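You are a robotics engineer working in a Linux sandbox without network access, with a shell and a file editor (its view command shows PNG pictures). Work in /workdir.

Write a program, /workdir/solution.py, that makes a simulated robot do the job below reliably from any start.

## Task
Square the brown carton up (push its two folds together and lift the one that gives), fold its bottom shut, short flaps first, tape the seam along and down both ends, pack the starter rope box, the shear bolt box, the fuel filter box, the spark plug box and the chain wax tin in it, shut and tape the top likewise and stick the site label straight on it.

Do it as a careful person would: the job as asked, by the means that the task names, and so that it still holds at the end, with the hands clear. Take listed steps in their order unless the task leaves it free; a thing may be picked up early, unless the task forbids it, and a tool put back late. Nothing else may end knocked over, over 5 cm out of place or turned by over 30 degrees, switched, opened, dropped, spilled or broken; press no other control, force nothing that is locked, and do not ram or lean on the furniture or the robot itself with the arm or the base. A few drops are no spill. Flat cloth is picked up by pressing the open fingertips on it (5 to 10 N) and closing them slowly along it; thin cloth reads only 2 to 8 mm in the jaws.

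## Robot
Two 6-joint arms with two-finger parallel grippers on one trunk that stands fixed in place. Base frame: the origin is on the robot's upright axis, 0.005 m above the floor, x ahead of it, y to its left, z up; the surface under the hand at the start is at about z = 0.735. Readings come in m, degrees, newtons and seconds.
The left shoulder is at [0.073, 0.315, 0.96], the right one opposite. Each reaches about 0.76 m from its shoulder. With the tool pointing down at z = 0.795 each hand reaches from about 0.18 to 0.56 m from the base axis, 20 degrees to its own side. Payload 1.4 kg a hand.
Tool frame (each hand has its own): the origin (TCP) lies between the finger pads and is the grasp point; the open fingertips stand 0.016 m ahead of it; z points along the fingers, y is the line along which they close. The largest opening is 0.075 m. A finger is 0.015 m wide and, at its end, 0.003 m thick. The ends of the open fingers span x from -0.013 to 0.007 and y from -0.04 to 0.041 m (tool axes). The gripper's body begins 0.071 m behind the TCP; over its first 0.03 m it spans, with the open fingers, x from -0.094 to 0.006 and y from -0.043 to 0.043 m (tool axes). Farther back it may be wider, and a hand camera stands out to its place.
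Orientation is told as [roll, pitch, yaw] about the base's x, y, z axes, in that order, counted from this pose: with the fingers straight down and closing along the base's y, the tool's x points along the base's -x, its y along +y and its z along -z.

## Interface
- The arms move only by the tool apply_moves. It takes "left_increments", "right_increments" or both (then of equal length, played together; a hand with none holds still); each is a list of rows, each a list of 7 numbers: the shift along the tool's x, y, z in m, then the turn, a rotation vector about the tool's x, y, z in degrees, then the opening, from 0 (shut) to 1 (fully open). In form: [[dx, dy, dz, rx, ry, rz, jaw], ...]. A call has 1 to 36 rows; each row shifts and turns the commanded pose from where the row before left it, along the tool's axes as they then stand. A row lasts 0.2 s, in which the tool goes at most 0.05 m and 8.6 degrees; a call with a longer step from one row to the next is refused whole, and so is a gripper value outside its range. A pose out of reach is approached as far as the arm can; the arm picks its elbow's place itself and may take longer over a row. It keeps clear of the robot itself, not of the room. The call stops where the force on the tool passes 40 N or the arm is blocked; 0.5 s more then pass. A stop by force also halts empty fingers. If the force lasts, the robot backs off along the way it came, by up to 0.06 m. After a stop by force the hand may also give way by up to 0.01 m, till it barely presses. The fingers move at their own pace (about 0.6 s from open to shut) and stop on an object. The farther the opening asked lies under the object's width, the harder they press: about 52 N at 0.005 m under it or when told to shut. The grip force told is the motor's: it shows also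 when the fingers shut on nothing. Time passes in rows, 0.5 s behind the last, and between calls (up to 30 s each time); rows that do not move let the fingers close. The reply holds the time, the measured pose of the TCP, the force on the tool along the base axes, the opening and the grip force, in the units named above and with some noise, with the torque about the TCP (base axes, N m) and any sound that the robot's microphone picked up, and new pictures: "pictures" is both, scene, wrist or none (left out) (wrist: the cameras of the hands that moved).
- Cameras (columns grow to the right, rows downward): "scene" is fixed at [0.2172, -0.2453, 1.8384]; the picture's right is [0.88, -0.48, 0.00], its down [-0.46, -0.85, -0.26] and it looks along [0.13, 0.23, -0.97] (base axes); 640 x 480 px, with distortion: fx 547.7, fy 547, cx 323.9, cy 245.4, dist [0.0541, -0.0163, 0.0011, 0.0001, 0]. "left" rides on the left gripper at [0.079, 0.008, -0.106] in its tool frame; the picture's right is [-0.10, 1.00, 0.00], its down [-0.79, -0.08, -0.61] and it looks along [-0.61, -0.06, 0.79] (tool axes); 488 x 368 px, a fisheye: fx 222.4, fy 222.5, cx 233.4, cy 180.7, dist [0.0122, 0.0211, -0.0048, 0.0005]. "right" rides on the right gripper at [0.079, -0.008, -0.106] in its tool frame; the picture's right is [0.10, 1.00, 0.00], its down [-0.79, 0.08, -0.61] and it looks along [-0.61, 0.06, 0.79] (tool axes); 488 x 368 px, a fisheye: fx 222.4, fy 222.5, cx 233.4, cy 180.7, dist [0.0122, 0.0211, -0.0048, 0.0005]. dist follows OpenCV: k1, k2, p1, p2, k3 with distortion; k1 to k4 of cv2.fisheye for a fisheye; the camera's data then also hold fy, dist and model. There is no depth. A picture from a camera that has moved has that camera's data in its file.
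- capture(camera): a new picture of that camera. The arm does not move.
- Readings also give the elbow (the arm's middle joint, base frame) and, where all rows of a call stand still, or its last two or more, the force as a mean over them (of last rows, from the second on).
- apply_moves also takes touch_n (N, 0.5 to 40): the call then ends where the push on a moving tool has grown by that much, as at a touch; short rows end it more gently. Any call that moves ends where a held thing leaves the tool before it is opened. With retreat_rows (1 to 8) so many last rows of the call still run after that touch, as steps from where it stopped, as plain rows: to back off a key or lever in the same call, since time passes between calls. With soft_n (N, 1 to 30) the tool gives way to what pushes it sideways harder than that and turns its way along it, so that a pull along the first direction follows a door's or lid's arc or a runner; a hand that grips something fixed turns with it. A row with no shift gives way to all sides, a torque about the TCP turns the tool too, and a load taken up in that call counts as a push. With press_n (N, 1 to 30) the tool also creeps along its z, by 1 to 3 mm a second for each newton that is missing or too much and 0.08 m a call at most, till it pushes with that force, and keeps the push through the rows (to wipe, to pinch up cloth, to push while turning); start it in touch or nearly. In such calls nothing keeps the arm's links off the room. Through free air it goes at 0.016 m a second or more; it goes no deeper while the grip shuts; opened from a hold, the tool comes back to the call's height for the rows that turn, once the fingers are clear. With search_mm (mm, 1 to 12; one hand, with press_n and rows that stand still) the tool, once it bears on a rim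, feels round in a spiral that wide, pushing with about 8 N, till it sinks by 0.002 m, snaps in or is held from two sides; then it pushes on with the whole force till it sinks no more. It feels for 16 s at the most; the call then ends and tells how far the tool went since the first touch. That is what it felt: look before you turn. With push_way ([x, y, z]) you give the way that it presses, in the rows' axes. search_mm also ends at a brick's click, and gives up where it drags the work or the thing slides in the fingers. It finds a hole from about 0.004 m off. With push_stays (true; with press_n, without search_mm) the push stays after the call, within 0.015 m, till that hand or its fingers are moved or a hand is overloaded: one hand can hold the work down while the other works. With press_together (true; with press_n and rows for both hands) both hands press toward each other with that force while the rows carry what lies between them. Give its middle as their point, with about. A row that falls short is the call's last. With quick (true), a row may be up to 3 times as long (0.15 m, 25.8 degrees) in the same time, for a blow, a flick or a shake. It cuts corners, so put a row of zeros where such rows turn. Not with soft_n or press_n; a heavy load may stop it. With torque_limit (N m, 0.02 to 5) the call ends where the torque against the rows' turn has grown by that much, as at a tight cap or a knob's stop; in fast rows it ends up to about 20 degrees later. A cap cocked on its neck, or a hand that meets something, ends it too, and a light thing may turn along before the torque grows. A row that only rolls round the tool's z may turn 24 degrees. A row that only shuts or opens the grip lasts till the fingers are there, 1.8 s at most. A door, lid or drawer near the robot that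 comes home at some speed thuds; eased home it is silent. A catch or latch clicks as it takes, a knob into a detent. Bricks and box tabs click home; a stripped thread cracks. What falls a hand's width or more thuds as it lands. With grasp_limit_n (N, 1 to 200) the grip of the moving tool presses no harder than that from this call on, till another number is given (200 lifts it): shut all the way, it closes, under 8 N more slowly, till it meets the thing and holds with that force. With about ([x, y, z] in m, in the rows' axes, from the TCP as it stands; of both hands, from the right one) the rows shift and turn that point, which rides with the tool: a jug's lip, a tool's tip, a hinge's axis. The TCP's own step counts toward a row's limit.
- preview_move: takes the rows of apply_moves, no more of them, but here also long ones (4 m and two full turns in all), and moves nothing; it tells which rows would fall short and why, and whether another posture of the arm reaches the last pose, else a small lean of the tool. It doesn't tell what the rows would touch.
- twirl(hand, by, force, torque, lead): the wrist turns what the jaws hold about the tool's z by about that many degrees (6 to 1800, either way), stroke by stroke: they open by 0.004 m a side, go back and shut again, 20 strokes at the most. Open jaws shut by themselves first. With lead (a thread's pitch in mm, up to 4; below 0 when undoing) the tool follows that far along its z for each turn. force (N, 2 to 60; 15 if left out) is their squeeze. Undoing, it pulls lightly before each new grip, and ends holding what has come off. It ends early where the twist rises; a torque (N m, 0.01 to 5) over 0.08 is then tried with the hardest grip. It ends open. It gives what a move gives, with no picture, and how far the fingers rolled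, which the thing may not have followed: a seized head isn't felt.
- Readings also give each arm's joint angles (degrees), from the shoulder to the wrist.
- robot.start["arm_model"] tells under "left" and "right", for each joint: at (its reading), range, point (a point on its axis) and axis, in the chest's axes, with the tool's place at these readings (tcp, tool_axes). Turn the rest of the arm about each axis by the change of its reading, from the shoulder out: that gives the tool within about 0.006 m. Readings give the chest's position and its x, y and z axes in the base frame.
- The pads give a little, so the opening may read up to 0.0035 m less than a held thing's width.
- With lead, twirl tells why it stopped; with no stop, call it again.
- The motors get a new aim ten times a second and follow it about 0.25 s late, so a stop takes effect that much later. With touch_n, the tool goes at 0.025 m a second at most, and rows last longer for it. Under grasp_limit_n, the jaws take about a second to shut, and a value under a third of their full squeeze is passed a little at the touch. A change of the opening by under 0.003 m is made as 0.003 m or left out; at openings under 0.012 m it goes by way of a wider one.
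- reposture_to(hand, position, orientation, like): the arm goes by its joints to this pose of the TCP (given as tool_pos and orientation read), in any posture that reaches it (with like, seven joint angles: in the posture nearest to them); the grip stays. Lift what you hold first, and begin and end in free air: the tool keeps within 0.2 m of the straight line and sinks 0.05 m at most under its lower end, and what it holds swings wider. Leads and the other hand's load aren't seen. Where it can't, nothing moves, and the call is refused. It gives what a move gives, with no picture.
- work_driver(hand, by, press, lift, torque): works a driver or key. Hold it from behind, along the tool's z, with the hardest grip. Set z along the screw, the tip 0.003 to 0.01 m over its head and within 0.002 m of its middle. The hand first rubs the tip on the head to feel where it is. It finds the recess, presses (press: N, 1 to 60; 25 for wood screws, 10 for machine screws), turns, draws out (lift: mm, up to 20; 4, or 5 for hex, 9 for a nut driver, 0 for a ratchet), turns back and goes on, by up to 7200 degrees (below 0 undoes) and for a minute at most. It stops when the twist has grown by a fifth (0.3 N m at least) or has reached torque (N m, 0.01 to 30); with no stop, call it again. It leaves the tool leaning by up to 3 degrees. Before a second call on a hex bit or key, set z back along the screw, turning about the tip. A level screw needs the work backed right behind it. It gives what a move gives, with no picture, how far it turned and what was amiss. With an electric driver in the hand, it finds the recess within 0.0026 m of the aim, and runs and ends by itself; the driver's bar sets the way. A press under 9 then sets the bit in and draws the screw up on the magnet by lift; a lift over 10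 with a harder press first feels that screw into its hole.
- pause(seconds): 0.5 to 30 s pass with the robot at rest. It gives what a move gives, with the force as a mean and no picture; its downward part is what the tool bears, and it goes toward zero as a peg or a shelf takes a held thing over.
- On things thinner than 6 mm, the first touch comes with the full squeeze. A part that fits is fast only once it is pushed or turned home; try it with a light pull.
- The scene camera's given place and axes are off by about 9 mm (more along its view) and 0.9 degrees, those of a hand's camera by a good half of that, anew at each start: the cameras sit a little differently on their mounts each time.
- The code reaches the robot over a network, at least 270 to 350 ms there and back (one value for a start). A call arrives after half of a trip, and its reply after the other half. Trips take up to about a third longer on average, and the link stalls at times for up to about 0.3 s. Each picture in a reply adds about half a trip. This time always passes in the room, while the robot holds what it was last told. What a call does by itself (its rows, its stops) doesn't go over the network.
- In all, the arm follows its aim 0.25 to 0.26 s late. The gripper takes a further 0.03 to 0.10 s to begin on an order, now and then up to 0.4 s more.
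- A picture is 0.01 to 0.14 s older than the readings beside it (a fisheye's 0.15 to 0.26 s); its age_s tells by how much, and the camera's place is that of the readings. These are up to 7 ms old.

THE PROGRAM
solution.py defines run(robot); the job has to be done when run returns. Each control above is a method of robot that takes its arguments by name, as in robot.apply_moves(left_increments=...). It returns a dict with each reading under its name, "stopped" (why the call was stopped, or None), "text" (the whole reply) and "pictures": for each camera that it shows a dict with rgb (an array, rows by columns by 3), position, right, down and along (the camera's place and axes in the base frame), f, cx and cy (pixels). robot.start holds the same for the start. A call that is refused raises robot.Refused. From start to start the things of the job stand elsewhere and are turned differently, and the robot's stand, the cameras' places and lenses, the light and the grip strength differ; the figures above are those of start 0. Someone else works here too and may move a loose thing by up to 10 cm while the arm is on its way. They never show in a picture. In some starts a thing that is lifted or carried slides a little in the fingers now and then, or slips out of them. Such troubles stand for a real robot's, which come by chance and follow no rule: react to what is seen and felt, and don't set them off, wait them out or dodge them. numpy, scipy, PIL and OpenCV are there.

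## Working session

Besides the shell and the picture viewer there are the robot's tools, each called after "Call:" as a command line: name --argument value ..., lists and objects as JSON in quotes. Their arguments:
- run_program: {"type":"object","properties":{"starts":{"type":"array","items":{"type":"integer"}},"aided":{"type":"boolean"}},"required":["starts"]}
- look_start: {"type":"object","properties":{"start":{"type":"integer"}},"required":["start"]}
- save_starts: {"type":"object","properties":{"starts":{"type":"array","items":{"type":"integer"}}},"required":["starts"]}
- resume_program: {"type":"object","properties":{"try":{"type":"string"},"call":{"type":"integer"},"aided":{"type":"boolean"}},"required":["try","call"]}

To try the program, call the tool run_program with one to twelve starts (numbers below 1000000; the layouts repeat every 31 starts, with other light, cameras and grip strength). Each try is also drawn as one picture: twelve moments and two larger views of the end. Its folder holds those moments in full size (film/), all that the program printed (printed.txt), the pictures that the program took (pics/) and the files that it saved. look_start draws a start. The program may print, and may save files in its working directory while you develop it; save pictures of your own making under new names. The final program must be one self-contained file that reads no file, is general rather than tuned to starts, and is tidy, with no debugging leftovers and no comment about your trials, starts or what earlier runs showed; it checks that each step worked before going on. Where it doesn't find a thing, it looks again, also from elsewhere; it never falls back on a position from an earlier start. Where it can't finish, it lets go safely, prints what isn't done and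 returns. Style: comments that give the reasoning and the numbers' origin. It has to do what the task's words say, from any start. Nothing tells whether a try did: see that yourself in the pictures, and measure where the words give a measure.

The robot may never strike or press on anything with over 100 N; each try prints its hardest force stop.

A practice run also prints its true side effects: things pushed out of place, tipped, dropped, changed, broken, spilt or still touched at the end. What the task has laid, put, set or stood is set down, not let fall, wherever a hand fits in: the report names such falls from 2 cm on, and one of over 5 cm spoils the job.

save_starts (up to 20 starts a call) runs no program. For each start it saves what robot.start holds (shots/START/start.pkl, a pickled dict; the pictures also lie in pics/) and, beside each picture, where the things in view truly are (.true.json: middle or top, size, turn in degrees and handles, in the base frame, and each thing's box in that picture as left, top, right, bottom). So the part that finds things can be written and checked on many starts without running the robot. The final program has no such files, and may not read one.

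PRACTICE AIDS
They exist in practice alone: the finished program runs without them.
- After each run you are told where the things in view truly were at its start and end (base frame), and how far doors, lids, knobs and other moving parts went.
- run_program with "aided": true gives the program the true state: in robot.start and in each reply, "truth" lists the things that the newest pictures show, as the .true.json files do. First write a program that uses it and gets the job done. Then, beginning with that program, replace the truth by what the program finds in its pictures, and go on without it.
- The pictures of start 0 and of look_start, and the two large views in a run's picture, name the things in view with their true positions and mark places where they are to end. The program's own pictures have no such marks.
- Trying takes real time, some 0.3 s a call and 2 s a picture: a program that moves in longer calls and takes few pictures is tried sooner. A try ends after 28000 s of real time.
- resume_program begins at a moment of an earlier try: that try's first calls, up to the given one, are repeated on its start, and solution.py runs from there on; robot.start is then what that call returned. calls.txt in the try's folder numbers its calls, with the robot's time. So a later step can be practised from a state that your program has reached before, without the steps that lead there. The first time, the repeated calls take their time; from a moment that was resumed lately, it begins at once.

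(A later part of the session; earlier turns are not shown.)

```bash
cd /workdir && wc -l src/* && cat src/a_geometry.py src/b_motion.py
```

```text
  162 src/a_geometry.py
  194 src/b_motion.py
  172 src/c_cameras.py
  172 src/d_shapes.py
  173 src/e_sight.py
  132 src/f_things.py
  248 src/g_bench.py
  130 src/h_carrying.py
  167 src/i_squaring.py
  126 src/j_handling.py
  103 src/k_taping.py
   56 src/l_packing.py
   19 src/z_run.py
 1854 total
"""Square up a carton, fold and tape its bottom, pack it, fold and tape its top, label it.

Lengths are in metres, angles in degrees, forces in newtons; a pose is a 4 x 4 matrix. Places are
told in the table frame: the base frame, raised so that the table's top is at z = 0.
"""
import itertools
from collections import namedtuple

import cv2
import numpy as np
from scipy.linalg import block_diag
from scipy.sparse import coo_matrix
from scipy.sparse.csgraph import connected_components, dijkstra
from scipy.spatial.transform import Rotation


class Failed(Exception):
    """A step did not do what it should."""


# ---------------------------------------------------------------- geometry

X, Y, Z = np.eye(3)
inv = np.linalg.inv


def cos(degrees):
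    return np.cos(np.radians(degrees))


def sin(degrees):
    return np.sin(np.radians(degrees))


def norm(v):
    return np.linalg.norm(v, axis=-1)


def unit(v):
    return v / np.maximum(norm(v), 1e-12)[..., None]


def wrap(degrees, period=360):
    return (degrees + period / 2) % period - period / 2


def shift(x=0.0, y=0.0, z=0.0):
    pose = np.eye(4)
    pose[:3, 3] = x, y, z
    return pose


def turn(axis, degrees):
    """A turn about X, Y or Z; an array of angles gives an array of poses."""
    i, j = (np.argmax(axis) + [1, 2]) % 3
    pose = np.zeros(np.shape(degrees) + (4, 4)) + np.eye(4)
    pose[..., i, i] = pose[..., j, j] = cos(degrees)
    pose[..., j, i] = sin(degrees)
    pose[..., i, j] = -pose[..., j, i]
    return pose


def nudge(change):
    """The pose for a shift and a rotation vector, six numbers in all."""
    pose = shift(*change[:3])
    pose[:3, :3] = Rotation.from_rotvec(change[3:6], degrees=True).as_matrix()
    return pose


def change_of(a, b):
    """The six numbers for which a @ nudge(...) is b."""
    step = inv(a) @ b
    return np.r_[step[:3, 3], Rotation.from_matrix(step[:3, :3]).as_rotvec(degrees=True)]


def between(a, b, share):
    return a @ nudge(change_of(a, b) * share)


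def placed(x, y, z, yaw):
    return shift(x, y, z) @ turn(Z, yaw)


def yaw_of(pose):
    return np.degrees(np.arctan2(pose[1, 0], pose[0, 0]))


def apply(pose, points):
    return np.asarray(points, float) @ pose[:3, :3].T + pose[:3, 3]


# ---------------------------------------------------------------- the arms' kinematics

# Sizes and ranges are those of robot.start["arm_model"]. Its third joint never moves and is left
# out; the forearm is cranked against the elbow's reading.
SIDES = {"left": 1, "right": -1}
UPPER_ARM, FOREARM, WRIST_LINK, CRANK = 0.264, 0.2522, 0.0738, 13.76
WRIST_TO_TCP = np.array([0.044, 0.0, 0.1664])
JOINT_LOW = np.array([-148, -88, 2, -88, 2, -118])
JOINT_HIGH = np.array([173, 118, 175, 88, 178, 118])
TIP = 0.016  # the fingertips stand this far ahead of the TCP
OPENING = 0.075


class Chain:
    """The six moving joints of the arm on one side."""

    def __init__(self, side, table_height=0.0):
        self.side = side
        self.shoulder = shift(0.06, 0.3 * side, 0.96 - table_height)

    def links(self, q):
        """The frames of the joints and of the tool, for joint angles of shape (..., 6)."""
        q = np.moveaxis(np.asarray(q, float), -1, 0)
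        steps = [self.shoulder @ turn(Z, -self.side * q[0]),
                 shift(0.02) @ turn(Y, q[1]),
                 shift(z=UPPER_ARM) @ turn(Y, q[2] - CRANK),
                 shift(z=FOREARM) @ turn(Y, q[3] + CRANK),
                 shift(z=WRIST_LINK) @ turn(X, -self.side * (q[4] - 90)),
                 turn(Z, -self.side * q[5]),
                 shift(*WRIST_TO_TCP)]
        return np.stack(list(itertools.accumulate(steps, np.matmul)), -3)

    def joints_for(self, tool):
        """Joint angles for tool poses, and their margin: degrees to a stop or mm to full stretch."""
        tool = inv(self.shoulder) @ tool
        wrist = tool[..., :3, 3] - tool[..., :3, :3] @ WRIST_TO_TCP
        swing = np.degrees(np.arctan2(wrist[..., 1], wrist[..., 0]))
        local = turn(Z, -swing) @ tool
        slope = np.degrees(np.arctan2(local[..., 0, 2], local[..., 2, 2])) % 360
        bend = np.degrees(np.arcsin(np.clip(-local[..., 1, 2], -1, 1)))
        roll = np.degrees(np.arctan2(local[..., 1, 0], local[..., 1, 1]))
        out = norm(wrist[..., :2]) - 0.02 - WRIST_LINK * sin(slope)
        up = wrist[..., 2] - WRIST_LINK * cos(slope)
        span = np.hypot(out, up)
        elbow = (span ** 2 - UPPER_ARM ** 2 - FOREARM ** 2) / (2 * UPPER_ARM * FOREARM)
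        elbow = np.degrees(np.arccos(np.clip(elbow, -1, 1)))
        lift = np.degrees(np.arctan2(out, up)
                          - np.arctan2(FOREARM * sin(elbow), UPPER_ARM + FOREARM * cos(elbow)))
        q = np.stack([-self.side * swing, lift, elbow + CRANK, slope - lift - elbow - CRANK,
                      90 - self.side * bend, -self.side * roll], -1)
        margin = np.minimum(q - JOINT_LOW, JOINT_HIGH - q).min(-1)
        return q, np.minimum(margin, (UPPER_ARM + FOREARM - span) * 1000)

    def torques(self, frames, point, force):
        """The joint torques that a force at a point gives."""
        axes = frames[range(6), :3, [2, 1, 1, 1, 0, 2]]
        axes[[0, 4, 5]] *= -self.side
        return (axes * np.cross(point - frames[:6, :3, 3], force)).sum(-1)

    def own_weight(self, frames):
        """Joint torques from the links' weights (estimated from their sizes), at their middles."""
        ends = frames[:, :3, 3]
        middles = np.vstack([(ends[1:5] + ends[2:6]) / 2, apply(frames[5], [0.015, 0, 0.075])])
        weights = np.array([12.7, 9.8, 4.4, 3.9, 6.9])
        return np.tril(self.torques(frames, middles[:, None], -weights[:, None, None] * Z), 1).sum(0)


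def hand(point, yaw=0.0, pitch=0.0, lean=0.0):
    """The tool pose with the fingertips at a point. From straight down, the fingers are swung to
    the left by lean, forward by pitch, and the whole is turned about the upright by yaw."""
    return placed(*point, yaw) @ turn(Y, -pitch) @ turn(X, lean) @ turn(Y, 180) @ shift(z=-TIP)


# ---------------------------------------------------------------- moving the arms

# The joints give like springs (degrees per N m, from 80 and 10 N m per radian), and friction makes
# them trail their command by TRAIL. Unseen by the motors, the links bend by a further 7 % of that
# give and the gears have a little play. All this is fed forward, so that a hand gets to where it
# is sent and pushes there with the force that is asked.
GIVE = np.degrees(1 / np.array([80, 80, 80, 10, 10, 10]))
TRAIL = np.array([0.2, 0.68, 0.6, 0.46, 0.41, 0.37])
BEND, PLAY = 0.07 * GIVE, 0.12
SWEEP = np.array([1.7, 1.7, 1.4, 1, 1, 1])  # how far a degree of each joint moves the hand
NO_FORCE = np.zeros(3)
FINGERTIP = TIP * Z

# Where a hand is to go: the tool's pose, the jaws' gap (None keeps it), the force that it is to
# exert there and the point of the tool frame that exerts it.
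Aim = namedtuple("Aim", "pose gap force at", defaults=(None, NO_FORCE, FINGERTIP))
# What a hand carries: its weight, and its centre of mass, pose and shape in the tool frame.
Load = namedtuple("Load", "thing weight centre seat blocks balls",
                  defaults=(None, 0.0, FINGERTIP, None, (), np.zeros((0, 4))))


class Arm(Chain):
    """One arm: what it was last told, what it reads, and how its readings are off."""

    def __init__(self, name, reply):
        super().__init__(SIDES[name], 0.74)  # good to a centimetre; the survey measures it
        self.name = name
        self.zero_error = np.zeros(6)
        self.heading = np.zeros(6)  # the way each joint last went, from -1 to 1
        self.load = Load()
        self.read(reply)
        self.command = self.read_pose
        self.mount = inv(self.read_pose) @ camera_pose(reply["pictures"][name])
        self.aim = Aim(self.links(self.read_joints)[-1], OPENING)
        self.grey = None  # the table's colour in this hand's camera
        self.motor_aim = self.read_joints

    def read(self, reply):
        self.read_pose = shift(*reply[self.name + "_tool_pos"])
        turned = Rotation.from_euler("xyz", reply[self.name + "_orientation"], degrees=True)
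        self.read_pose[:3, :3] = turned.as_matrix() * [-1, 1, -1]
        self.read_joints = np.delete(reply[self.name + "_joint angles"], 2)
        self.gap = reply[self.name + "_finger_gap"]
        self.felt = np.array(reply[self.name + "_force"])

    def strain(self, q, aim):
        """The joint torques from load and push, and the joints' unread bending with them."""
        frames = self.links(q)
        outer = (self.torques(frames, apply(frames[-1], aim.at), -aim.force)
                 + self.torques(frames, apply(frames[-1], self.load.centre),
                           -self.load.weight * Z))
        total = outer + self.own_weight(frames)
        # The play is taken up the way the torque goes; an unloaded link lags behind its motor.
        return outer, BEND * total + PLAY * np.tanh(total * GIVE * 9 - self.heading * 2)

    @property
    def joints(self):
        q = self.read_joints + self.zero_error
        return q + self.strain(q, self.aim)[1]

    @property
    def pose(self):
        return self.links(self.joints)[-1]

    @property
    def tip(self):
        return apply(self.pose, FINGERTIP)

    @property
    def miss(self):
        """How far the point that it works with is from its aim."""
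        return apply(self.pose, self.aim.at) - apply(self.aim.pose, self.aim.at)

    def command_for(self, aim):
        q, margin = self.joints_for(aim.pose)
        if margin < -4:  # more than any zero error could make up for
            raise Failed(f"the {self.name} hand cannot reach that far")
        outer, bent = self.strain(q, aim)
        q = q - self.zero_error - GIVE * outer
        self.heading = np.clip(self.heading + (q - self.motor_aim) / 0.12, -1, 1)
        self.motor_aim = q
        # The elbow is kept a little bent: stretched, it could go over to the other side.
        q = np.clip(q - bent + TRAIL * self.heading, JOINT_LOW + [1, 1, 18, 1, 1, 1], JOINT_HIGH - 1)
        return Chain(self.side).links(q)[-1]


def blend(a, b, share):
    """An aim part of the way from a to b; b's point of action goes along a straight line."""
    at = shift(*b.at)
    return Aim(between(a.pose @ at, b.pose @ at, share) @ inv(at), b.gap,
               a.force + (b.force - a.force) * share, b.at)


def rows_needed(a, b, step, swing):
    change = change_of(a, b)
    return int(max(norm(change[:3]) / step, norm(change[3:]) / swing) + 0.999)


def eased(routes):
    """Joint angles, row by row, along lines from each arm's aim through its route."""
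    routes = {arm: np.array([arm.joints_for(arm.aim.pose)[0], *route]) for arm, route in routes.items()}
    along = {arm: np.r_[0, np.cumsum(norm(np.diff(route, axis=0) * SWEEP))]
             for arm, route in routes.items()}
    count = int(max(way[-1] for way in along.values()) / 9) + 4
    shares = np.cumsum(np.minimum(np.minimum(np.arange(count) + 1, count - np.arange(count)), 4))
    return {arm: np.transpose([np.interp(shares / shares[-1] * along[arm][-1], along[arm], column)
                               for column in route.T]) for arm, route in routes.items()}


class Rig:
    """The robot with both its arms."""

    def __init__(self, robot):
        self.robot = robot
        self.left, self.right = self.arms = [Arm(name, robot.start) for name in SIDES]

    def call(self, control, **arguments):
        try:
            reply = getattr(self.robot, control)(**arguments)
        except self.robot.Refused as refusal:
            raise Failed(f"{control} was refused: {refusal}") from refusal
        for arm in self.arms:
            arm.read(reply)
        return reply

    def move(self, paths, speed=0.12, rest=0, **options):
        """Take arms through their lists of aims, in step with each other, and then stand still
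        for some rows. Returns the last reply, with all that was heard on the way."""
        rows = {arm: [] for arm in paths}
        before = {arm: (arm.aim, arm.command) for arm in paths}
        try:
            for k in range(max(map(len, paths.values())) + rest):
                self.add_rows(rows, {arm: path[min(k, len(path) - 1)]
                                     for arm, path in paths.items()}, speed)
        except Failed:
            for arm in paths:
                arm.aim, arm.command = before[arm]
            raise
        heard, count = "", max(map(len, rows.values()))
        for first in range(0, count, 36):
            part = {arm.name + "_increments": rows[arm][first:first + 36] for arm in paths}
            reply = self.call("apply_moves", **part, **options)
            heard += str(reply.get("heard") or "")
            if reply["stopped"] or any("out of reach" in key for key in reply):
                self.lose_track(paths)
                raise Failed(f"a move ended early ({reply['stopped'] or 'out of reach'})")
        return dict(reply, heard=heard)

    @staticmethod
    def add_rows(rows, goals, speed):
        """Rows of 0.2 s to the goals; a turn counts as a shift 0.2 m from its axis, and a force
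        builds up by 2 N a row at most."""
        starts = {arm: arm.aim for arm in goals}
        count = max(max(rows_needed(arm.aim.pose, goal.pose, 0.2 * speed, np.degrees(speed)),
                        int(norm(goal.force - arm.aim.force) / 2), 1)
                    for arm, goal in goals.items())
        for k in range(count):
            commands = {}
            for arm, goal in goals.items():
                goal = goal._replace(gap=arm.aim.gap if goal.gap is None else goal.gap)
                arm.aim = blend(starts[arm], goal, (k + 1) / count)
                commands[arm] = arm.command_for(arm.aim)
            parts = max(1, *(rows_needed(arm.command, commands[arm], 0.049, 8.5) for arm in goals))
            for arm, command in commands.items():
                poses = [between(arm.command, command, n / parts) for n in range(parts + 1)]
                rows[arm] += [[*change_of(a, b).tolist(), float(arm.aim.gap / OPENING)]
                              for a, b in zip(poses, poses[1:])]
                arm.command = command

    def lose_track(self, arms):
        """After a broken-off call the command is unknown; going to the pose as read sets it."""
        for arm in arms:
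            pose = arm.command = arm.read_pose
            angles = Rotation.from_matrix(pose[:3, :3] * [-1, 1, -1]).as_euler("xyz", degrees=True)
            try:
                self.call("reposture_to", hand=arm.name, position=pose[:3, 3].tolist(),
                          orientation=angles.tolist())
            except Failed:
                pass  # a stop by force has itself put the command there
            arm.aim = Aim(arm.pose, arm.aim.gap)

    def swing(self, ways, gap=None):
        """Take arms through joint angles, one set of them a row."""
        return self.move({arm: [Aim(pose, gap) for pose in arm.links(way)[:, -1]]
                          for arm, way in ways.items()}, speed=0.5)

    def look(self, arms=None):
        """New views from the hands' cameras. A picture is up to 0.26 s old and the arm trails by
        as much again, so the arms first stand still."""
        arms = arms or self.arms
        reply = self.move({arm: [arm.aim] for arm in arms}, pictures="wrist")
        return [View(reply["pictures"][arm.name], arm, self.arms) for arm in arms]
```

```bash
cd /workdir && cat src/d_shapes.py src/f_things.py
```

```text
# ---------------------------------------------------------------- shapes (measured in pictures)

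def prism(outline, low, high):
    """The four-cornered faces of an upright prism over a convex outline."""
    count = len(outline)
    rings = [np.c_[outline, np.full(count, z)] for z in (low, high)]
    faces = [[rings[0][i - 1], rings[0][i], rings[1][i], rings[1][i - 1]] for i in range(count)]
    faces += [ring[[i, i + 1, -i - 2, -i - 1]] for ring in rings for i in range(count // 2 - 1)]
    return np.array(faces)


def rectangle(x0, x1, y0, y1):
    return np.array([[x0, y0], [x1, y0], [x1, y1], [x0, y1]])


def circle(x, y, radius, count=12):
    angles = np.arange(count) * 360 / count
    return np.c_[x + radius * cos(angles), y + radius * sin(angles)]


def sheet(x0, x1, y0, y1, z=0.0):
    return np.c_[rectangle(x0, x1, y0, y1), np.full(4, z)][None]


def block(x0, x1, y0, y1, z0, z1, pose=np.eye(4)):
    """An obstacle: the pose of its middle and its half sizes."""
    low, high = np.array([x0, y0, z0]), np.array([x1, y1, z1])
    return pose @ shift(*(low + high) / 2), (high - low) / 2


def balls_along(a, b, radius, spacing=None):
    count = int(norm(np.subtract(b, a)) / (spacing or radius)) + 2
    return np.c_[np.linspace(a, b, count), np.full(count, radius)]


def balls_round(faces, spacing=0.02):
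    """Small balls along the faces' edges."""
    balls = [balls_along(face[i - 1], face[i], 0.001, spacing) for face in faces for i in range(4)]
    return np.unique(np.vstack(balls).round(4), axis=0)


def balls_on(blocks):
    cube = prism(rectangle(-1, 1, -1, 1), -1, 1)[:4]
    return balls_round(np.vstack([apply(pose, cube * half) for pose, half in blocks]), 0.03)


def moved(pose, balls):
    """Balls (x, y, z, radius) carried by one pose or by each of an array of poses."""
    centres = balls[:, :3] @ pose[..., :3, :3].mT + pose[..., None, :3, 3]
    return np.concatenate([centres, np.broadcast_to(balls[:, 3:], centres[..., :1].shape)], -1)


def distance_to(blocks, balls):
    """The least gap between any of the blocks and each set of balls."""
    least = np.ones(balls.shape[:-2])
    for pose, half in blocks:
        out = np.abs((balls[..., :3] - pose[:3, 3]) @ pose[:3, :3]) - half
        gaps = norm(np.maximum(out, 0)) + np.minimum(out.max(-1), 0) - balls[..., 3]
        least = np.minimum(least, gaps.min(-1))
    return least


# A finger is a wedge: its sections' height over the tip, extent along -x, and thickness.
FINGER = np.vstack([sheet(-width, 0.006, 0, thick, TIP - height) for height, width, thick in [
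    (0, 0.009, 0.003), (0.01, 0.016, 0.004), (0.02, 0.025, 0.006), (0.03, 0.035, 0.009),
    (0.042, 0.047, 0.015), (0.055, 0.062, 0.022), (0.07, 0.088, 0.032)]])
PALM = prism(circle(-0.044, 0, 0.052), TIP - 0.1, TIP - 0.07)
FINGER_BALLS = balls_round(FINGER, 0.025)
PALM_BALLS = np.vstack([
    balls_round(PALM[:12], 0.03),
    balls_along([-0.044, 0, -0.08], -WRIST_TO_TCP, 0.033),  # motors
    balls_along([-0.01, 0, -0.125], [0.07, 0, -0.125], 0.012),  # the camera's stalk
    [[0.086, 0, -0.115, 0.026]]])  # the camera
# The robot's beam, mast and shoulders, with the distance that it keeps from them.
CHEST = [block(-0.15, 0.17, -0.43, 0.43, 0.03, 0.115), block(-0.12, 0.1, -0.07, 0.07, -0.7, 1),
         block(0, 0.13, 0.24, 0.36, 0, 0.28), block(0, 0.13, -0.36, -0.24, 0, 0.28)]


def body_balls(frames):
    """Balls that outline palm, wrist and forearm."""
    return np.concatenate([
        moved(frames[..., 6, :, :], PALM_BALLS),
        moved(frames[..., 3, :, :], balls_along([0, 0, 0], WRIST_LINK * Z, 0.042)),
        moved(frames[..., 2, :, :], balls_along([-0.04, 0, 0], FOREARM * Z, 0.042))], -2)


def arm_balls(frames, gap, load=Load()):
    """The same with the fingers and what they hold."""
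    finger = FINGER_BALLS + [0, gap / 2, 0, 0]
    front = np.vstack([finger, finger * [1, -1, 1, 1], load.balls])
    return np.concatenate([moved(frames[..., 6, :, :], front), body_balls(frames)], -2)


def arm_blocks(frames, gap, load):
    """An arm as an obstacle for the other one."""
    half = gap / 2
    in_tool = [block(-0.035, 0.006, -half - 0.009, half + 0.009, -0.014, TIP),
               block(-0.065, 0.006, -half - 0.025, half + 0.025, -0.054, -0.014),
               block(-0.096, 0.008, -0.052, 0.052, -0.084, -0.05),
               block(-0.077, -0.011, -0.033, 0.033, -0.2, -0.084),
               block(-0.01, 0.11, -0.025, 0.025, -0.14, -0.09), *load.blocks]
    return ([(frames[6] @ pose, size) for pose, size in in_tool]
            + [block(-0.04, 0.04, -0.04, 0.04, -0.03, length + 0.03, frames[k])
               for k, length in ((2, FOREARM), (3, WRIST_LINK))])


# The carton: the walls' lengths between their hinges (on the inner faces) and their height, the
# flaps' depth, and the card. Short flaps are hinged one card lower, so that they lie underneath.
LONG, SHORT, HEIGHT, FLAP, CARD = 0.22, 0.15, 0.101, 0.075, 0.004
AJAR = 4.5  # flat, its walls meet at 2 degrees; pictures tell that angle to about 2 degrees


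def carton_walls(corner=90.0):
    """Each wall's frame (x along it, y inward, z along the tube) and length, about the middle.
    In order: at -y, +x, +y and -x. corner is the angle at the fold between the last and first."""
    half = LONG / 2 * X, SHORT / 2 * np.array([cos(corner), sin(corner), 0])
    return [(placed(*-half[1], 0), LONG), (placed(*half[0], corner), SHORT),
            (placed(*half[1], 180), LONG), (placed(*-half[0], 180 + corner), SHORT)]


def carton_panels(corner, flaps):
    """Frame, length and depth (along z) of the walls, the four flaps at +z and those at -z."""
    panels = []
    for k, (wall, length) in enumerate(carton_walls(corner)):
        rim = HEIGHT / 2 - CARD * (k % 2)
        panels += [(wall @ shift(z=-rim), length + CARD, 2 * rim)]
        panels += [(wall @ turn(Y, 180 * end) @ shift(z=rim) @ turn(X, -flaps[k + 4 * end]),
                    length - 0.006, FLAP) for end in (0, 1)]
    return panels


def carton_faces(corner, flaps):
    return np.array([apply(pose, [[-length / 2, y, 0], [length / 2, y, 0],
                                  [length / 2, y, depth], [-length / 2, y, depth]])
                     for pose, length, depth in carton_panels(corner, flaps) for y in (0, -CARD)])


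def resting(pose, tilt, faces):
    """The frame of a tilted shape that rests on the table at a pose."""
    return pose @ shift(z=-apply(tilt, faces)[..., 2].min()) @ tilt


# The things to pack: colour and size. The tin is round.
GOODS = {"starter rope box": ("blue", (0.08, 0.054, 0.024)),
         "shear bolt box": ("red", (0.07, 0.048, 0.03)),
         "fuel filter box": ("green", (0.078, 0.04, 0.038)),
         "spark plug box": ("yellow", (0.088, 0.026, 0.026)),
         "chain wax tin": ("orange", (0.054, 0.054, 0.035))}

# The tape gun as it lies on its side plate: x from the handle to the roller, z up from its middle.
GUN_HALF = 0.029
HANDLE_Y = -0.0176
ROLLER, ROLLER_RADIUS = np.array([0.142, -0.051, 0]), 0.012
GUN_HANDLE = prism(rectangle(-0.15, -0.022, HANDLE_Y - 0.011, HANDLE_Y + 0.011), -0.014, 0.013)
GUN_ROLL = prism(circle(0.039, 0.0075, 0.054), -0.025, 0.024)
GUN_BOXES = [(-0.1535, -0.02, HANDLE_Y - 0.011, HANDLE_Y + 0.011, -GUN_HALF, GUN_HALF),
             (-0.016, 0.094, -0.048, 0.0625, -GUN_HALF, GUN_HALF),
             (0.094, 0.154, -0.063, -0.01, -GUN_HALF, GUN_HALF)]

# The label about its middle, x along it and away from the robot, and the feeder under it.
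LABEL_HALF = np.array([0.057, 0.038])
LABEL_SHEET = sheet(-LABEL_HALF[0], LABEL_HALF[0], -LABEL_HALF[1], LABEL_HALF[1])
FEEDER_HEIGHT = 0.0755
FEEDER_BOXES = [(-0.033, 0.085, -0.06, 0.06, -FEEDER_HEIGHT, 0), (-0.057, 0, -0.045, 0.045, -0.015, 0)]

# The table's top about its middle; the leaflet, which leans back, about the middle of its foot.
TABLE_HALF = np.array([0.35, 0.65])
TABLE_TOP = sheet(-TABLE_HALF[0], TABLE_HALF[0], -TABLE_HALF[1], TABLE_HALF[1], -0.003)
LEAFLET_SHEET = apply(turn(Y, -62), sheet(0, 0.3, -0.21, 0.21))
LEAFLET_BOXES = [(0.035 * k, 0.2, -0.21, 0.21, 0, 0.067 * (k + 1)) for k in range(4)]


# ---------------------------------------------------------------- the things on the table

class Thing:
    """A rigid thing that lies on the table: how it looks, the room it takes, and where it is."""

    def __init__(self, name, colour, faces, boxes, yaws, height=0.0, weight=0.0, centre=(0, 0, 0)):
        self.name, self.colour, self.faces, self.boxes = name, colour, faces, boxes
        self.yaws = yaws  # the ways it may lie
        self.height = height  # of its frame over the table
        self.weight, self.centre = weight, centre
        self.pose = None  # while it is not found yet, or in a hand

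    def blocks(self):
        return [] if self.pose is None else [block(*box, self.pose) for box in self.boxes]

    def facing(self, tool):
        return self.pose

    def as_load(self, tool, pose=None):
        """What a tool will carry that grasps the thing where it lies, or holds it at a pose."""
        seat = inv(tool) @ (self.facing(tool) if pose is None else pose)
        blocks = [block(*box, seat) for box in self.boxes]
        return Load(self, self.weight, apply(seat, self.centre), seat, blocks, balls_on(blocks))

    def fit_at(self, views, x, y, yaw):
        def model(v):
            return {self.colour: apply(placed(v[0], v[1], self.height, v[2]), self.faces)}
        return fit(views, model, [x, y, yaw], [0.02, 0.02, 12 if len(self.yaws) > 1 else 1e-3])

    def take(self, values):
        self.pose = placed(*values[:2], self.height, values[2])

    def accept(self, found):
        good = found.match > 0.55 and found.shown > 100
        if good:
            self.take(found.values)
        return good

    def refit(self, views):
        """Correct the pose by views in which the thing should be about where it was."""
        return self.accept(self.fit_at(views, *self.pose[:2, 3], yaw_of(self.pose)))

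    def fits_on(self, views, free):
        level = self.height + self.faces[..., 2].mean()
        plan = np.where(free, from_above(views, self.colour, level), -1)
        return [self.fit_at(views, x, y, yaw)
                for score, x, y, yaw in likely_places(plan, self.faces, self.yaws)[:3] if score > 0.15]

    def search(self, views, free):
        """Look for the thing on all the free cells of the ground plan."""
        fits = self.fits_on(views, free)
        return bool(fits) and self.accept(max(fits, key=lambda found: found.match))


class Good(Thing):
    """One of the things to pack; its frame is in the middle of its foot."""

    def __init__(self, name, colour, size):
        self.size = length, width, height = size
        self.round = length == width
        box = (-length / 2, length / 2, -width / 2, width / 2, 0, height)
        outline = circle(0, 0, length / 2) if self.round else rectangle(*box[:4])
        super().__init__(name, colour, prism(outline, 0, height), [box],
                         [0] if self.round else range(0, 180, 15), 0.0, 0.7, height / 2 * Z)

    def facing(self, tool):
        """Of its poses that look alike, the one whose y is nearest to the tool's."""
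        off = wrap(yaw_of(tool @ turn(Z, 90)) - 90 - yaw_of(self.pose))
        return self.pose @ turn(Z, off if self.round else 180 * (abs(off) > 90))


class Carton(Thing):
    """The carton, with its frame on the table under its middle. It changes shape: corner is the
    angle between its walls, flaps how far each is folded in, and tilt how it rests."""

    name, colour, yaws, height, pose = "carton", "card", range(-135, -40, 5), 0.0, None

    def __init__(self):
        self.corner, self.flaps, self.tilt = 2.0, np.zeros(8), turn(X, 90)
        self.taped = False  # whether the flaps at +z are

    def shape(self, corner, flaps):
        faces = apply(self.tilt, carton_faces(corner, flaps))
        return faces - faces[..., 2].min() * Z

    @property
    def faces(self):
        return self.shape(self.corner, self.flaps)

    @property
    def boxes(self):
        return [np.c_[self.faces.min((0, 1)), self.faces.max((0, 1))].ravel()]

    @property
    def body(self):
        """The frame in its middle."""
        return resting(self.pose, self.tilt, carton_faces(self.corner, self.flaps))

    @property
    def top(self):
        """The frame between the hinges of the standing carton's upper long flaps."""
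        return self.body @ shift(z=HEIGHT / 2)

    def blocks(self):
        if self.pose is None:
            return []
        return [block(-length / 2, length / 2, -CARD, 0, 0, depth, self.body @ pose)
                for pose, length, depth in carton_panels(self.corner, self.flaps)]

    def fit_at(self, views, x, y, yaw):
        def model(v):
            return {"card": apply(placed(v[0], v[1], 0, v[2]),
                                  self.shape(v[3], np.r_[v[4:], self.flaps[4:]]))}
        return fit(views, model, [x, y, yaw, self.corner, *self.flaps[:4]],
                   [0.03, 0.03, 10, 10, *np.where(self.taped, 0.01, 2 + self.flaps[:4] / 10)], FROM_AFAR)

    def take(self, values):
        super().take(values)
        self.corner, self.flaps[:4] = values[3] if values[3] > AJAR else 2.0, values[4:]
        self.yaws = values[2] + np.arange(-80, 81, 8)

    def fits_on(self, views, free):
        """Until it is tipped up, it may have opened by any angle."""
        believed, fits = self.corner, []
        opening = self.pose is not None and np.allclose(self.tilt, turn(X, 90))
        for self.corner in (2, 25, 55, 85) if opening else [believed]:
            fits += super().fits_on(views, free)
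            fits += [self.fit_at(views, *self.pose[:2, 3], yaw_of(self.pose))] if opening else []
        self.corner = believed
        return fits
```

```bash
cd /workdir && cat src/g_bench.py src/h_carrying.py
```

```text
# ---------------------------------------------------------------- looking and finding ways

AMPLE = 0.015  # more clearance than this is no better: a hand gets within about 5 mm of its aim
Choice = namedtuple("Choice", "score option")


def room(arm, path, blocks, load=None):
    """The least clearance along a path of aims; a degree from a joint's stop counts as 1.5 mm.
    Only the fingers and what they hold may touch the table."""
    q, margin = arm.joints_for(np.array([aim.pose for aim in path]))
    if margin.min() < 0:
        return -1.0
    frames = arm.links(q)
    gap = max(arm.gap if aim.gap is None else aim.gap for aim in path)
    return min(0.0015 * margin.min(), (body_balls(frames) @ [0, 0, 1, -1]).min() + 0.005,
               distance_to(blocks, arm_balls(frames, gap, load or arm.load)).min())


def rate(options, room_for):
    """Of (cost, option) pairs, the one with the most room beyond its cost."""
    chosen = Choice(-1.0, None)
    for cost, option in sorted(options, key=lambda pair: pair[0]):
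        if AMPLE - cost <= chosen.score:
            break
        spare = min(room_for(option), AMPLE)
        if spare > 0 and spare - cost > chosen.score:
            chosen = Choice(spare - cost, option)
    return chosen


def choose(options, room_for, what):
    option = rate(options, room_for).option
    if option is None:
        raise Failed(f"there is no room to {what}")
    return option


def choose_path(arm, options, blocks, what, load=None):
    return choose(options, lambda path: room(arm, path, blocks, load), what)


def best_room(arm, options, blocks, load=None):
    """The room along the best of some paths."""
    path = rate(options, lambda path: room(arm, path, blocks, load)).option
    return room(arm, path, blocks, load) if path else -1.0


def blocks_at(arm, aim):
    return arm_blocks(arm.links(arm.joints_for(aim.pose)[0]), aim.gap or 0, arm.load)


def carried(change, path):
    """A path that has gone along with a thing's change of pose."""
    return [aim._replace(pose=change @ aim.pose, force=change[:3, :3] @ aim.force) for aim in path]


class Bench(Rig):
    """The robot at its table, with all that lies on it."""

    def __init__(self, robot):
        super().__init__(robot)
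        self.table = None
        self.leaflet = Thing("leaflet", "white", LEAFLET_SHEET, LEAFLET_BOXES, range(-30, 31, 10))
        self.carton = Carton()
        self.gun = Thing("tape gun", "gun", np.vstack([GUN_HANDLE, GUN_ROLL]), GUN_BOXES,
                         range(-70, 71, 10), GUN_HALF, 4.3, (0.015, -0.005, 0))
        self.label = Thing("label", "white", LABEL_SHEET, FEEDER_BOXES, range(-60, 61, 10),
                           FEEDER_HEIGHT)
        self.goods = [Good(name, *looks) for name, looks in GOODS.items()]
        self.things = [self.leaflet, self.carton, self.gun, self.label, *self.goods]
        self.dice = np.random.default_rng(0)

    def obstacles(self, *but):
        return CHEST + [each for thing in self.things if thing not in but for each in thing.blocks()]

    def fixtures(self):
        """What has to stay where it is."""
        return self.obstacles(self.carton, *self.goods)

    def other(self, arm):
        return self.arms[arm is self.left]

    def other_arm(self, arm, aim=None):
        """The other arm as obstacles: where it is, or at an aim."""
        return blocks_at(self.other(arm), aim or self.other(arm).aim)

    def on_table(self, points):
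        """How far points are inside the table's rim."""
        inside = np.asarray(points)[..., :2] - self.table[:2, 3]
        return (TABLE_HALF - np.abs(inside @ self.table[:2, :2])).min(-1)

    def route(self, arm, goal, blocks):
        """Joint angles that lead to an aim round the blocks: the shortest way through poses
        scattered above the straight one, of which only as many legs are checked as need be."""
        blocks = blocks + [block(-2, 2, -2, 2, -1, 0)]
        gap = max(arm.gap, goal.gap or 0)
        ends = np.array([arm.aim.pose, goal.pose])
        q = arm.joints_for(ends)[0]
        near = arm.links(q[0] + (q[1] - q[0]) * self.dice.random((150, 1))
                         + self.dice.normal(0, 15, (150, 6)))[:, -1]
        near[:, 2, 3] += self.dice.uniform(0, 0.3, 150)
        nodes, margin = arm.joints_for(np.vstack([*(shift(z=z) @ ends for z in (0.05, 0.12, 0.2)), near]))
        nodes = np.vstack([q, nodes[margin > 6]])

        def clearance(joints):
            return distance_to(blocks, arm_balls(arm.links(joints), gap, arm.load))

        # A swing keeps 3 cm clear of things, except near its ends where they are closer.
        spare = clearance(q)

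        def clear(joints):
            needed = np.minimum(spare - 0.003 + 0.0005 * norm(joints[:, None] - q), 0.03).min(1)
            return clearance(joints) >= needed

        nodes = nodes[clear(nodes)]
        cost, checked = norm((nodes[:, None] - nodes) * SWEEP) + 10, set()
        while len(checked) < 300:
            before, chain = dijkstra(cost, indices=0, return_predecessors=True)[1], [1]
            while chain[0] > 0:
                chain.insert(0, before[chain[0]])
            if chain[0] < 0:
                break
            legs = [leg for leg in zip(chain, chain[1:]) if leg not in checked]
            if not legs:
                return nodes[chain[1:]]
            a, b = legs[0]
            checked.add((a, b))
            if not clear(np.linspace(nodes[a], nodes[b], int(cost[a, b] / 4))).all():
                cost[a, b] = cost[b, a] = np.inf
        raise Failed(f"the {arm.name} arm finds no free way")

    def travel(self, goals):
        """Take arms through free air to their aims: together if they stay apart, else in turn."""
        for arm, goal in goals.items():
            if goal.gap is not None:
                arm.aim = arm.aim._replace(gap=goal.gap)
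        if len(goals) == 2:
            ways = eased({arm: self.route(arm, goals[arm], self.obstacles()) for arm in goals})
            left, right = (arm.links(ways[arm]) for arm in self.arms)
            if all(distance_to(arm_blocks(a, OPENING, self.left.load),
                               arm_balls(b, OPENING, self.right.load)) > 0.03
                   for a, b in zip(left, right)):
                self.swing(ways)
                return
        for arm in sorted(goals, key=lambda arm: -room(arm, [goals[arm]], self.other_arm(arm))):
            self.swing(eased({arm: self.route(arm, goals[arm], self.obstacles() + self.other_arm(arm))}))

    def viewpoint(self, arm, point, distance, blocks, aside=0.0):
        """A pose from which a hand's camera, on its own side of a point, looks down at it."""
        way = np.degrees(np.arctan2(*(point - arm.shoulder[:3, 3])[1::-1])) - arm.side * (15 + aside)
        options = []
        for yaw, pitch, further in itertools.product(range(-40, 41, 20), (-10, 5, 20, 35, 50),
                                                     (1, 0.8, 1.2, 1.5)):
            # The middle of what the fingers leave of the picture is 20 degrees off their line.
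            pose = (hand(point, way + yaw, pitch) @ turn(Y, -20) @ shift(z=-distance * further)
                    @ turn(Y, 20) @ shift(*FINGERTIP - arm.mount[:3, 3]))
            options.append(((abs(yaw) + abs(pitch - 25)) / 4000 + abs(further - 1) / 50, Aim(pose)))
        return rate(options, lambda aim: room(arm, [aim], blocks) - 0.015).option or arm.aim

    def views_of(self, point, arms, distance=0.36, aside=0.0):
        goals = {}
        for arm in arms:
            # An arm that stays, or whose pose is chosen already, is in the way of this one.
            beside = self.other_arm(arm, *goals.values()) if goals or len(arms) == 1 else []
            goals[arm] = self.viewpoint(arm, point, distance, self.obstacles() + beside, aside)
        self.travel(goals)
        return self.look(arms)

    def stand_by(self, arm, keep_out):
        """Take an arm out of the other one's way, to where it sees the carton."""
        blocks = self.obstacles() + keep_out + self.other_arm(arm)
        self.travel({arm: self.viewpoint(arm, self.carton.body[:3, 3], 0.36, blocks, 15)})

    def seen_in(self, thing, views):
        """Whether the views show a thing, where it was or elsewhere; its pose is then set."""
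        if thing.pose is not None and thing.refit(views):
            return True
        # The gun and the leaflet have the colours of several other things.
        cells = np.dstack([GROUND, np.zeros(GROUND.shape) + 0.01])[:, :, None]
        alike = [each for other in (self.gun, self.leaflet) if other is not thing
                 for each in other.blocks()]
        return thing.search(views, (self.on_table(GROUND) > -0.03) & (distance_to(alike, cells) > 0))

    def find(self, thing, views=()):
        """Locate a thing in the views at hand; failing that, look at it, and then all round."""
        if views and self.seen_in(thing, views):
            return
        arms = [arm for arm in self.arms if not arm.load.blocks]
        if thing.pose is not None:
            for distance, aside in ((0.38, 0), (0.45, -25)):
                views = self.views_of(apply(thing.pose, thing.faces.mean((0, 1))), arms, distance, aside)
                if self.seen_in(thing, views):
                    return
        views = []
        for arm in arms:
            for x, y in ((0.45, 0.05), (0.6, 0.3), (0.55, 0.55), (0.35, 0.45)):
                views += self.views_of(np.array([x, y * arm.side, 0]), [arm], 0.4, -15)
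        if not self.seen_in(thing, views):
            raise Failed(f"the {thing.name} is nowhere to be seen")

    def reach_for(self, thing, plan):
        """Bring hands to the start of the paths that plan() gives, and return these paths as they
        have to run for where the thing is seen from there: it may have been moved meanwhile."""
        for _ in range(4):
            paths, before = plan(), thing.pose
            self.travel({arm: path[0] for arm, path in paths.items()})
            views = self.look(list(paths))
            if not thing.refit(views):
                self.find(thing, views)
            elif (np.abs(change_of(before, thing.pose)) < [0.012] * 3 + [6] * 3).all():
                return {arm: carried(thing.pose @ inv(before), path) for arm, path in paths.items()}
        raise Failed(f"the {thing.name} is not where the hands expect it")

    def both_reach_for(self, options, what):
        """The same for both hands at the carton, each by the best of its options(arm)."""
        return self.reach_for(self.carton, lambda: {
            arm: choose_path(arm, options(arm), self.obstacles(self.carton), what) for arm in self.arms})

    def survey(self):
        """Look all round, calibrate arms and cameras, and find the table and all that is on it."""
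        views = []
        for q in SURVEY:
            self.swing(eased({arm: [q] for arm in self.arms}), gap=0)
            views += self.look()
        points = calibrate(views, self.arms)
        for arm in self.arms:
            arm.grey = balance([view for view in views if view.arm is arm])
        _, x, y, yaw = likely_places(from_above(views, "table", 0), TABLE_TOP, range(-24, 25, 3))[0]
        top = fit(views, lambda v: {"table": apply(nudge(v), TABLE_TOP)}, [x, y, 0, 0, 0, yaw],
                  [0.05, 0.05, 0.01, 1, 1, 3], FROM_AFAR)
        if top.match < 0.4:
            raise Failed("the table's rim is not to be seen")
        self.table = placed(*top.values[:2], 0, top.values[5])
        for arm in self.arms:
            arm.shoulder = self.table @ inv(nudge(top.values)) @ arm.shoulder
            arm.aim = arm.aim._replace(pose=arm.pose)
        for view in views:
            view.place()
        # Nothing on the table but the leaflet is higher than the feeder.
        high = points[(self.on_table(points) > 0) & (np.abs(points[:, 2] - 0.18) < 0.09)]
        self.leaflet.pose = placed(*np.median(high, axis=0)[:2], 0, yaw) @ shift(-0.09, -0.02)
        for _ in range(3):
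            self.leaflet.take(self.leaflet.fit_at(views, *self.leaflet.pose[:2, 3],
                                                  yaw_of(self.leaflet.pose)).values)
        for thing in [thing for thing in self.things[1:] if not self.seen_in(thing, views)]:
            self.find(thing)


# ---------------------------------------------------------------- taking and putting down

GENTLE_GRIP = 12  # newtons; a light box is spoilt by a hard grip


def persist(step, *arguments, tries=3):
    """Do a step that starts from what it sees; try again if it fails."""
    for left in reversed(range(tries)):
        try:
            return step(*arguments)
        except Failed as trouble:
            if not left:
                raise
            print(f"Once more, since {trouble}.")
            back_off(arguments[0])


def back_off(bench):
    """Draw the empty hands back along their fingers, and up."""
    for arm in bench.arms:
        if not arm.load.blocks:
            ways = [(cost, [Aim(shift(z=up) @ arm.pose @ shift(z=-back))]) for cost, back, up in
                    ((0, 0.05, 0.04), (0.002, 0.06, 0), (0.002, 0, 0.06), (0.01, 0.02, 0.01))]
            path = rate(ways, lambda path: room(arm, path, CHEST)).option
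            if path:
                bench.move({arm: path}, speed=0.06)


def take(bench, arm, thing, plan, width, force):
    """Grasp a thing at the end of the path that plan() gives, and lift it."""
    path = bench.reach_for(thing, lambda: {arm: plan()})[arm]
    bench.move({arm: path}, speed=0.08)
    bench.move({arm: [path[-1]._replace(gap=0)]}, grasp_limit_n=force)
    if abs(arm.gap - width) > 0.007:
        bench.move({arm: path[::-1]}, speed=0.06)
        raise Failed(f"the grasp missed the {thing.name}")
    arm.load = thing.as_load(arm.pose)
    thing.pose = None
    bench.move({arm: [Aim(shift(z=0.05) @ path[-1].pose)]}, speed=0.06)


def gauge(arm, thing, views):
    """See how a thing sits in the jaws: it may have slid or swivelled between them."""
    def pose(v):
        return arm.pose @ nudge([v[0], 0, v[1], 0, v[2], 0]) @ arm.load.seat

    found = fit(views, lambda v: {thing.colour: apply(pose(v), thing.faces)}, [0, 0, 0], [0.006, 0.006, 6], FROM_AFAR)
    LOG('  gauge #%d' % G.n, thing.name, found.values * [1e3, 1e3, 1], found.match, found.shown, found.doubt * [1e3, 1e3, 1])
    if found.match > 0.5:
        arm.load = thing.as_load(arm.pose, pose(found.values))


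def grasps_of(good, arm):
    """Paths that put the jaws across a box's width, or across the tin, 18 mm deep."""
    gap = min(good.size[1] + 0.022, OPENING)
    outward = np.degrees(np.arctan2(*(good.pose - arm.shoulder)[1::-1, 3]))
    yaws = outward + np.arange(-75, 76, 25) if good.round else yaw_of(good.pose) + np.array([0, 180])
    for yaw, pitch, lean in itertools.product(yaws, (0, -5, 5, 12, 24, 36, 48, -12), (0, -8, 8, -16, 16)):
        # Near upright, the whole hand is centred over a box, so that both fit into the carton.
        along = 0.012 * sin(pitch) if good.round or abs(pitch) > 5 else 0.008 + 0.0016 * pitch
        pose = placed(*good.pose[:3, 3], yaw) @ hand([along, 0, good.size[2] - 0.018], 0, pitch, lean)
        yield (abs(pitch) / 6000 + abs(lean) / 2000 + abs(wrap(yaw - outward)) / 1e5,
               [Aim(shift(z=0.05) @ pose @ shift(z=-0.035), gap), Aim(shift(z=0.05) @ pose, gap),
                Aim(pose, gap)])


def lowering(pose, load, gap):
    """The path that sets a load down at a pose, with the gap to which the jaws will open."""
    return [Aim(shift(z=height) @ pose @ inv(load.seat), gap) for height in (0.06, 0.01, -0.001)]


def take_good(bench, arm, good, room_after):
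    """Take a thing to pack by a grasp for which room_after(load) says that it can be put down."""
    def plan():
        blocks = bench.obstacles(good) + bench.other_arm(arm)

        def room_for(path):
            spare = room(arm, path, blocks)
            return min(spare, room_after(good.as_load(path[-1].pose))) if spare > 0 else spare

        return choose(grasps_of(good, arm), room_for, f"take the {good.name} and put it down")

    take(bench, arm, good, plan, good.size[1], GENTLE_GRIP)


def set_down(bench, arm, thing, path):
    """Follow a path with the jaws shut, open them at its end and go back along it."""
    bench.travel({arm: Aim(path[0].pose)})
    bench.move({arm: [Aim(aim.pose) for aim in path]}, speed=0.06)
    thing.pose, arm.load = arm.pose @ arm.load.seat, Load()
    thing.pose = placed(*thing.pose[:2, 3], thing.height, yaw_of(thing.pose))
    bench.move({arm: [Aim(path[-1].pose), path[-1], *path[::-1]]}, speed=0.08)


def parking_places(bench, arm, good, keep_out):
    """Free places for a thing to pack; near ones, where it is easy to take again, cost least."""
    blocks, outline = bench.obstacles(good), balls_on([block(*good.boxes[0])])
    for way, far, yaw in itertools.product(range(-30, 91, 3), np.arange(0.2, 0.63, 0.02), (0, -35, 35)):
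        pose = placed(*arm.shoulder[:2, 3], 0, way * arm.side) @ placed(far, 0, 0, yaw)
        around = moved(pose, outline)
        if (bench.on_table(around).min() > 0.015 and distance_to(blocks, around) > 0.03
                and distance_to(keep_out, around) > 0.02):
            yield norm(pose[:3, 3] - good.pose[:3, 3]) / 100 + max(far - 0.44, 0) / 30 + abs(yaw) / 3e4, pose


def park(bench, good, keep_out):
    arm = bench.right if good.round else bench.left
    gap = min(good.size[1] + 0.016, OPENING)
    places = list(parking_places(bench, arm, good, keep_out))

    def ways(load):
        return [(cost, lowering(pose, load, gap)) for cost, pose in places]

    take_good(bench, arm, good, lambda load: best_room(arm, ways(load), bench.obstacles(good), load))
    set_down(bench, arm, good, choose_path(arm, ways(arm.load), bench.obstacles(), "put it down"))
    bench.find(good, bench.look([arm]))
    if in_the_way(good, keep_out):
        raise Failed(f"the {good.name} is still in the way")


def in_the_way(good, keep_out):
    return distance_to(keep_out, balls_on(good.blocks())) < 0.008


def make_way(bench, keep_out):
    for good in bench.goods:
        if in_the_way(good, keep_out):
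            persist(park, bench, good, keep_out)
```

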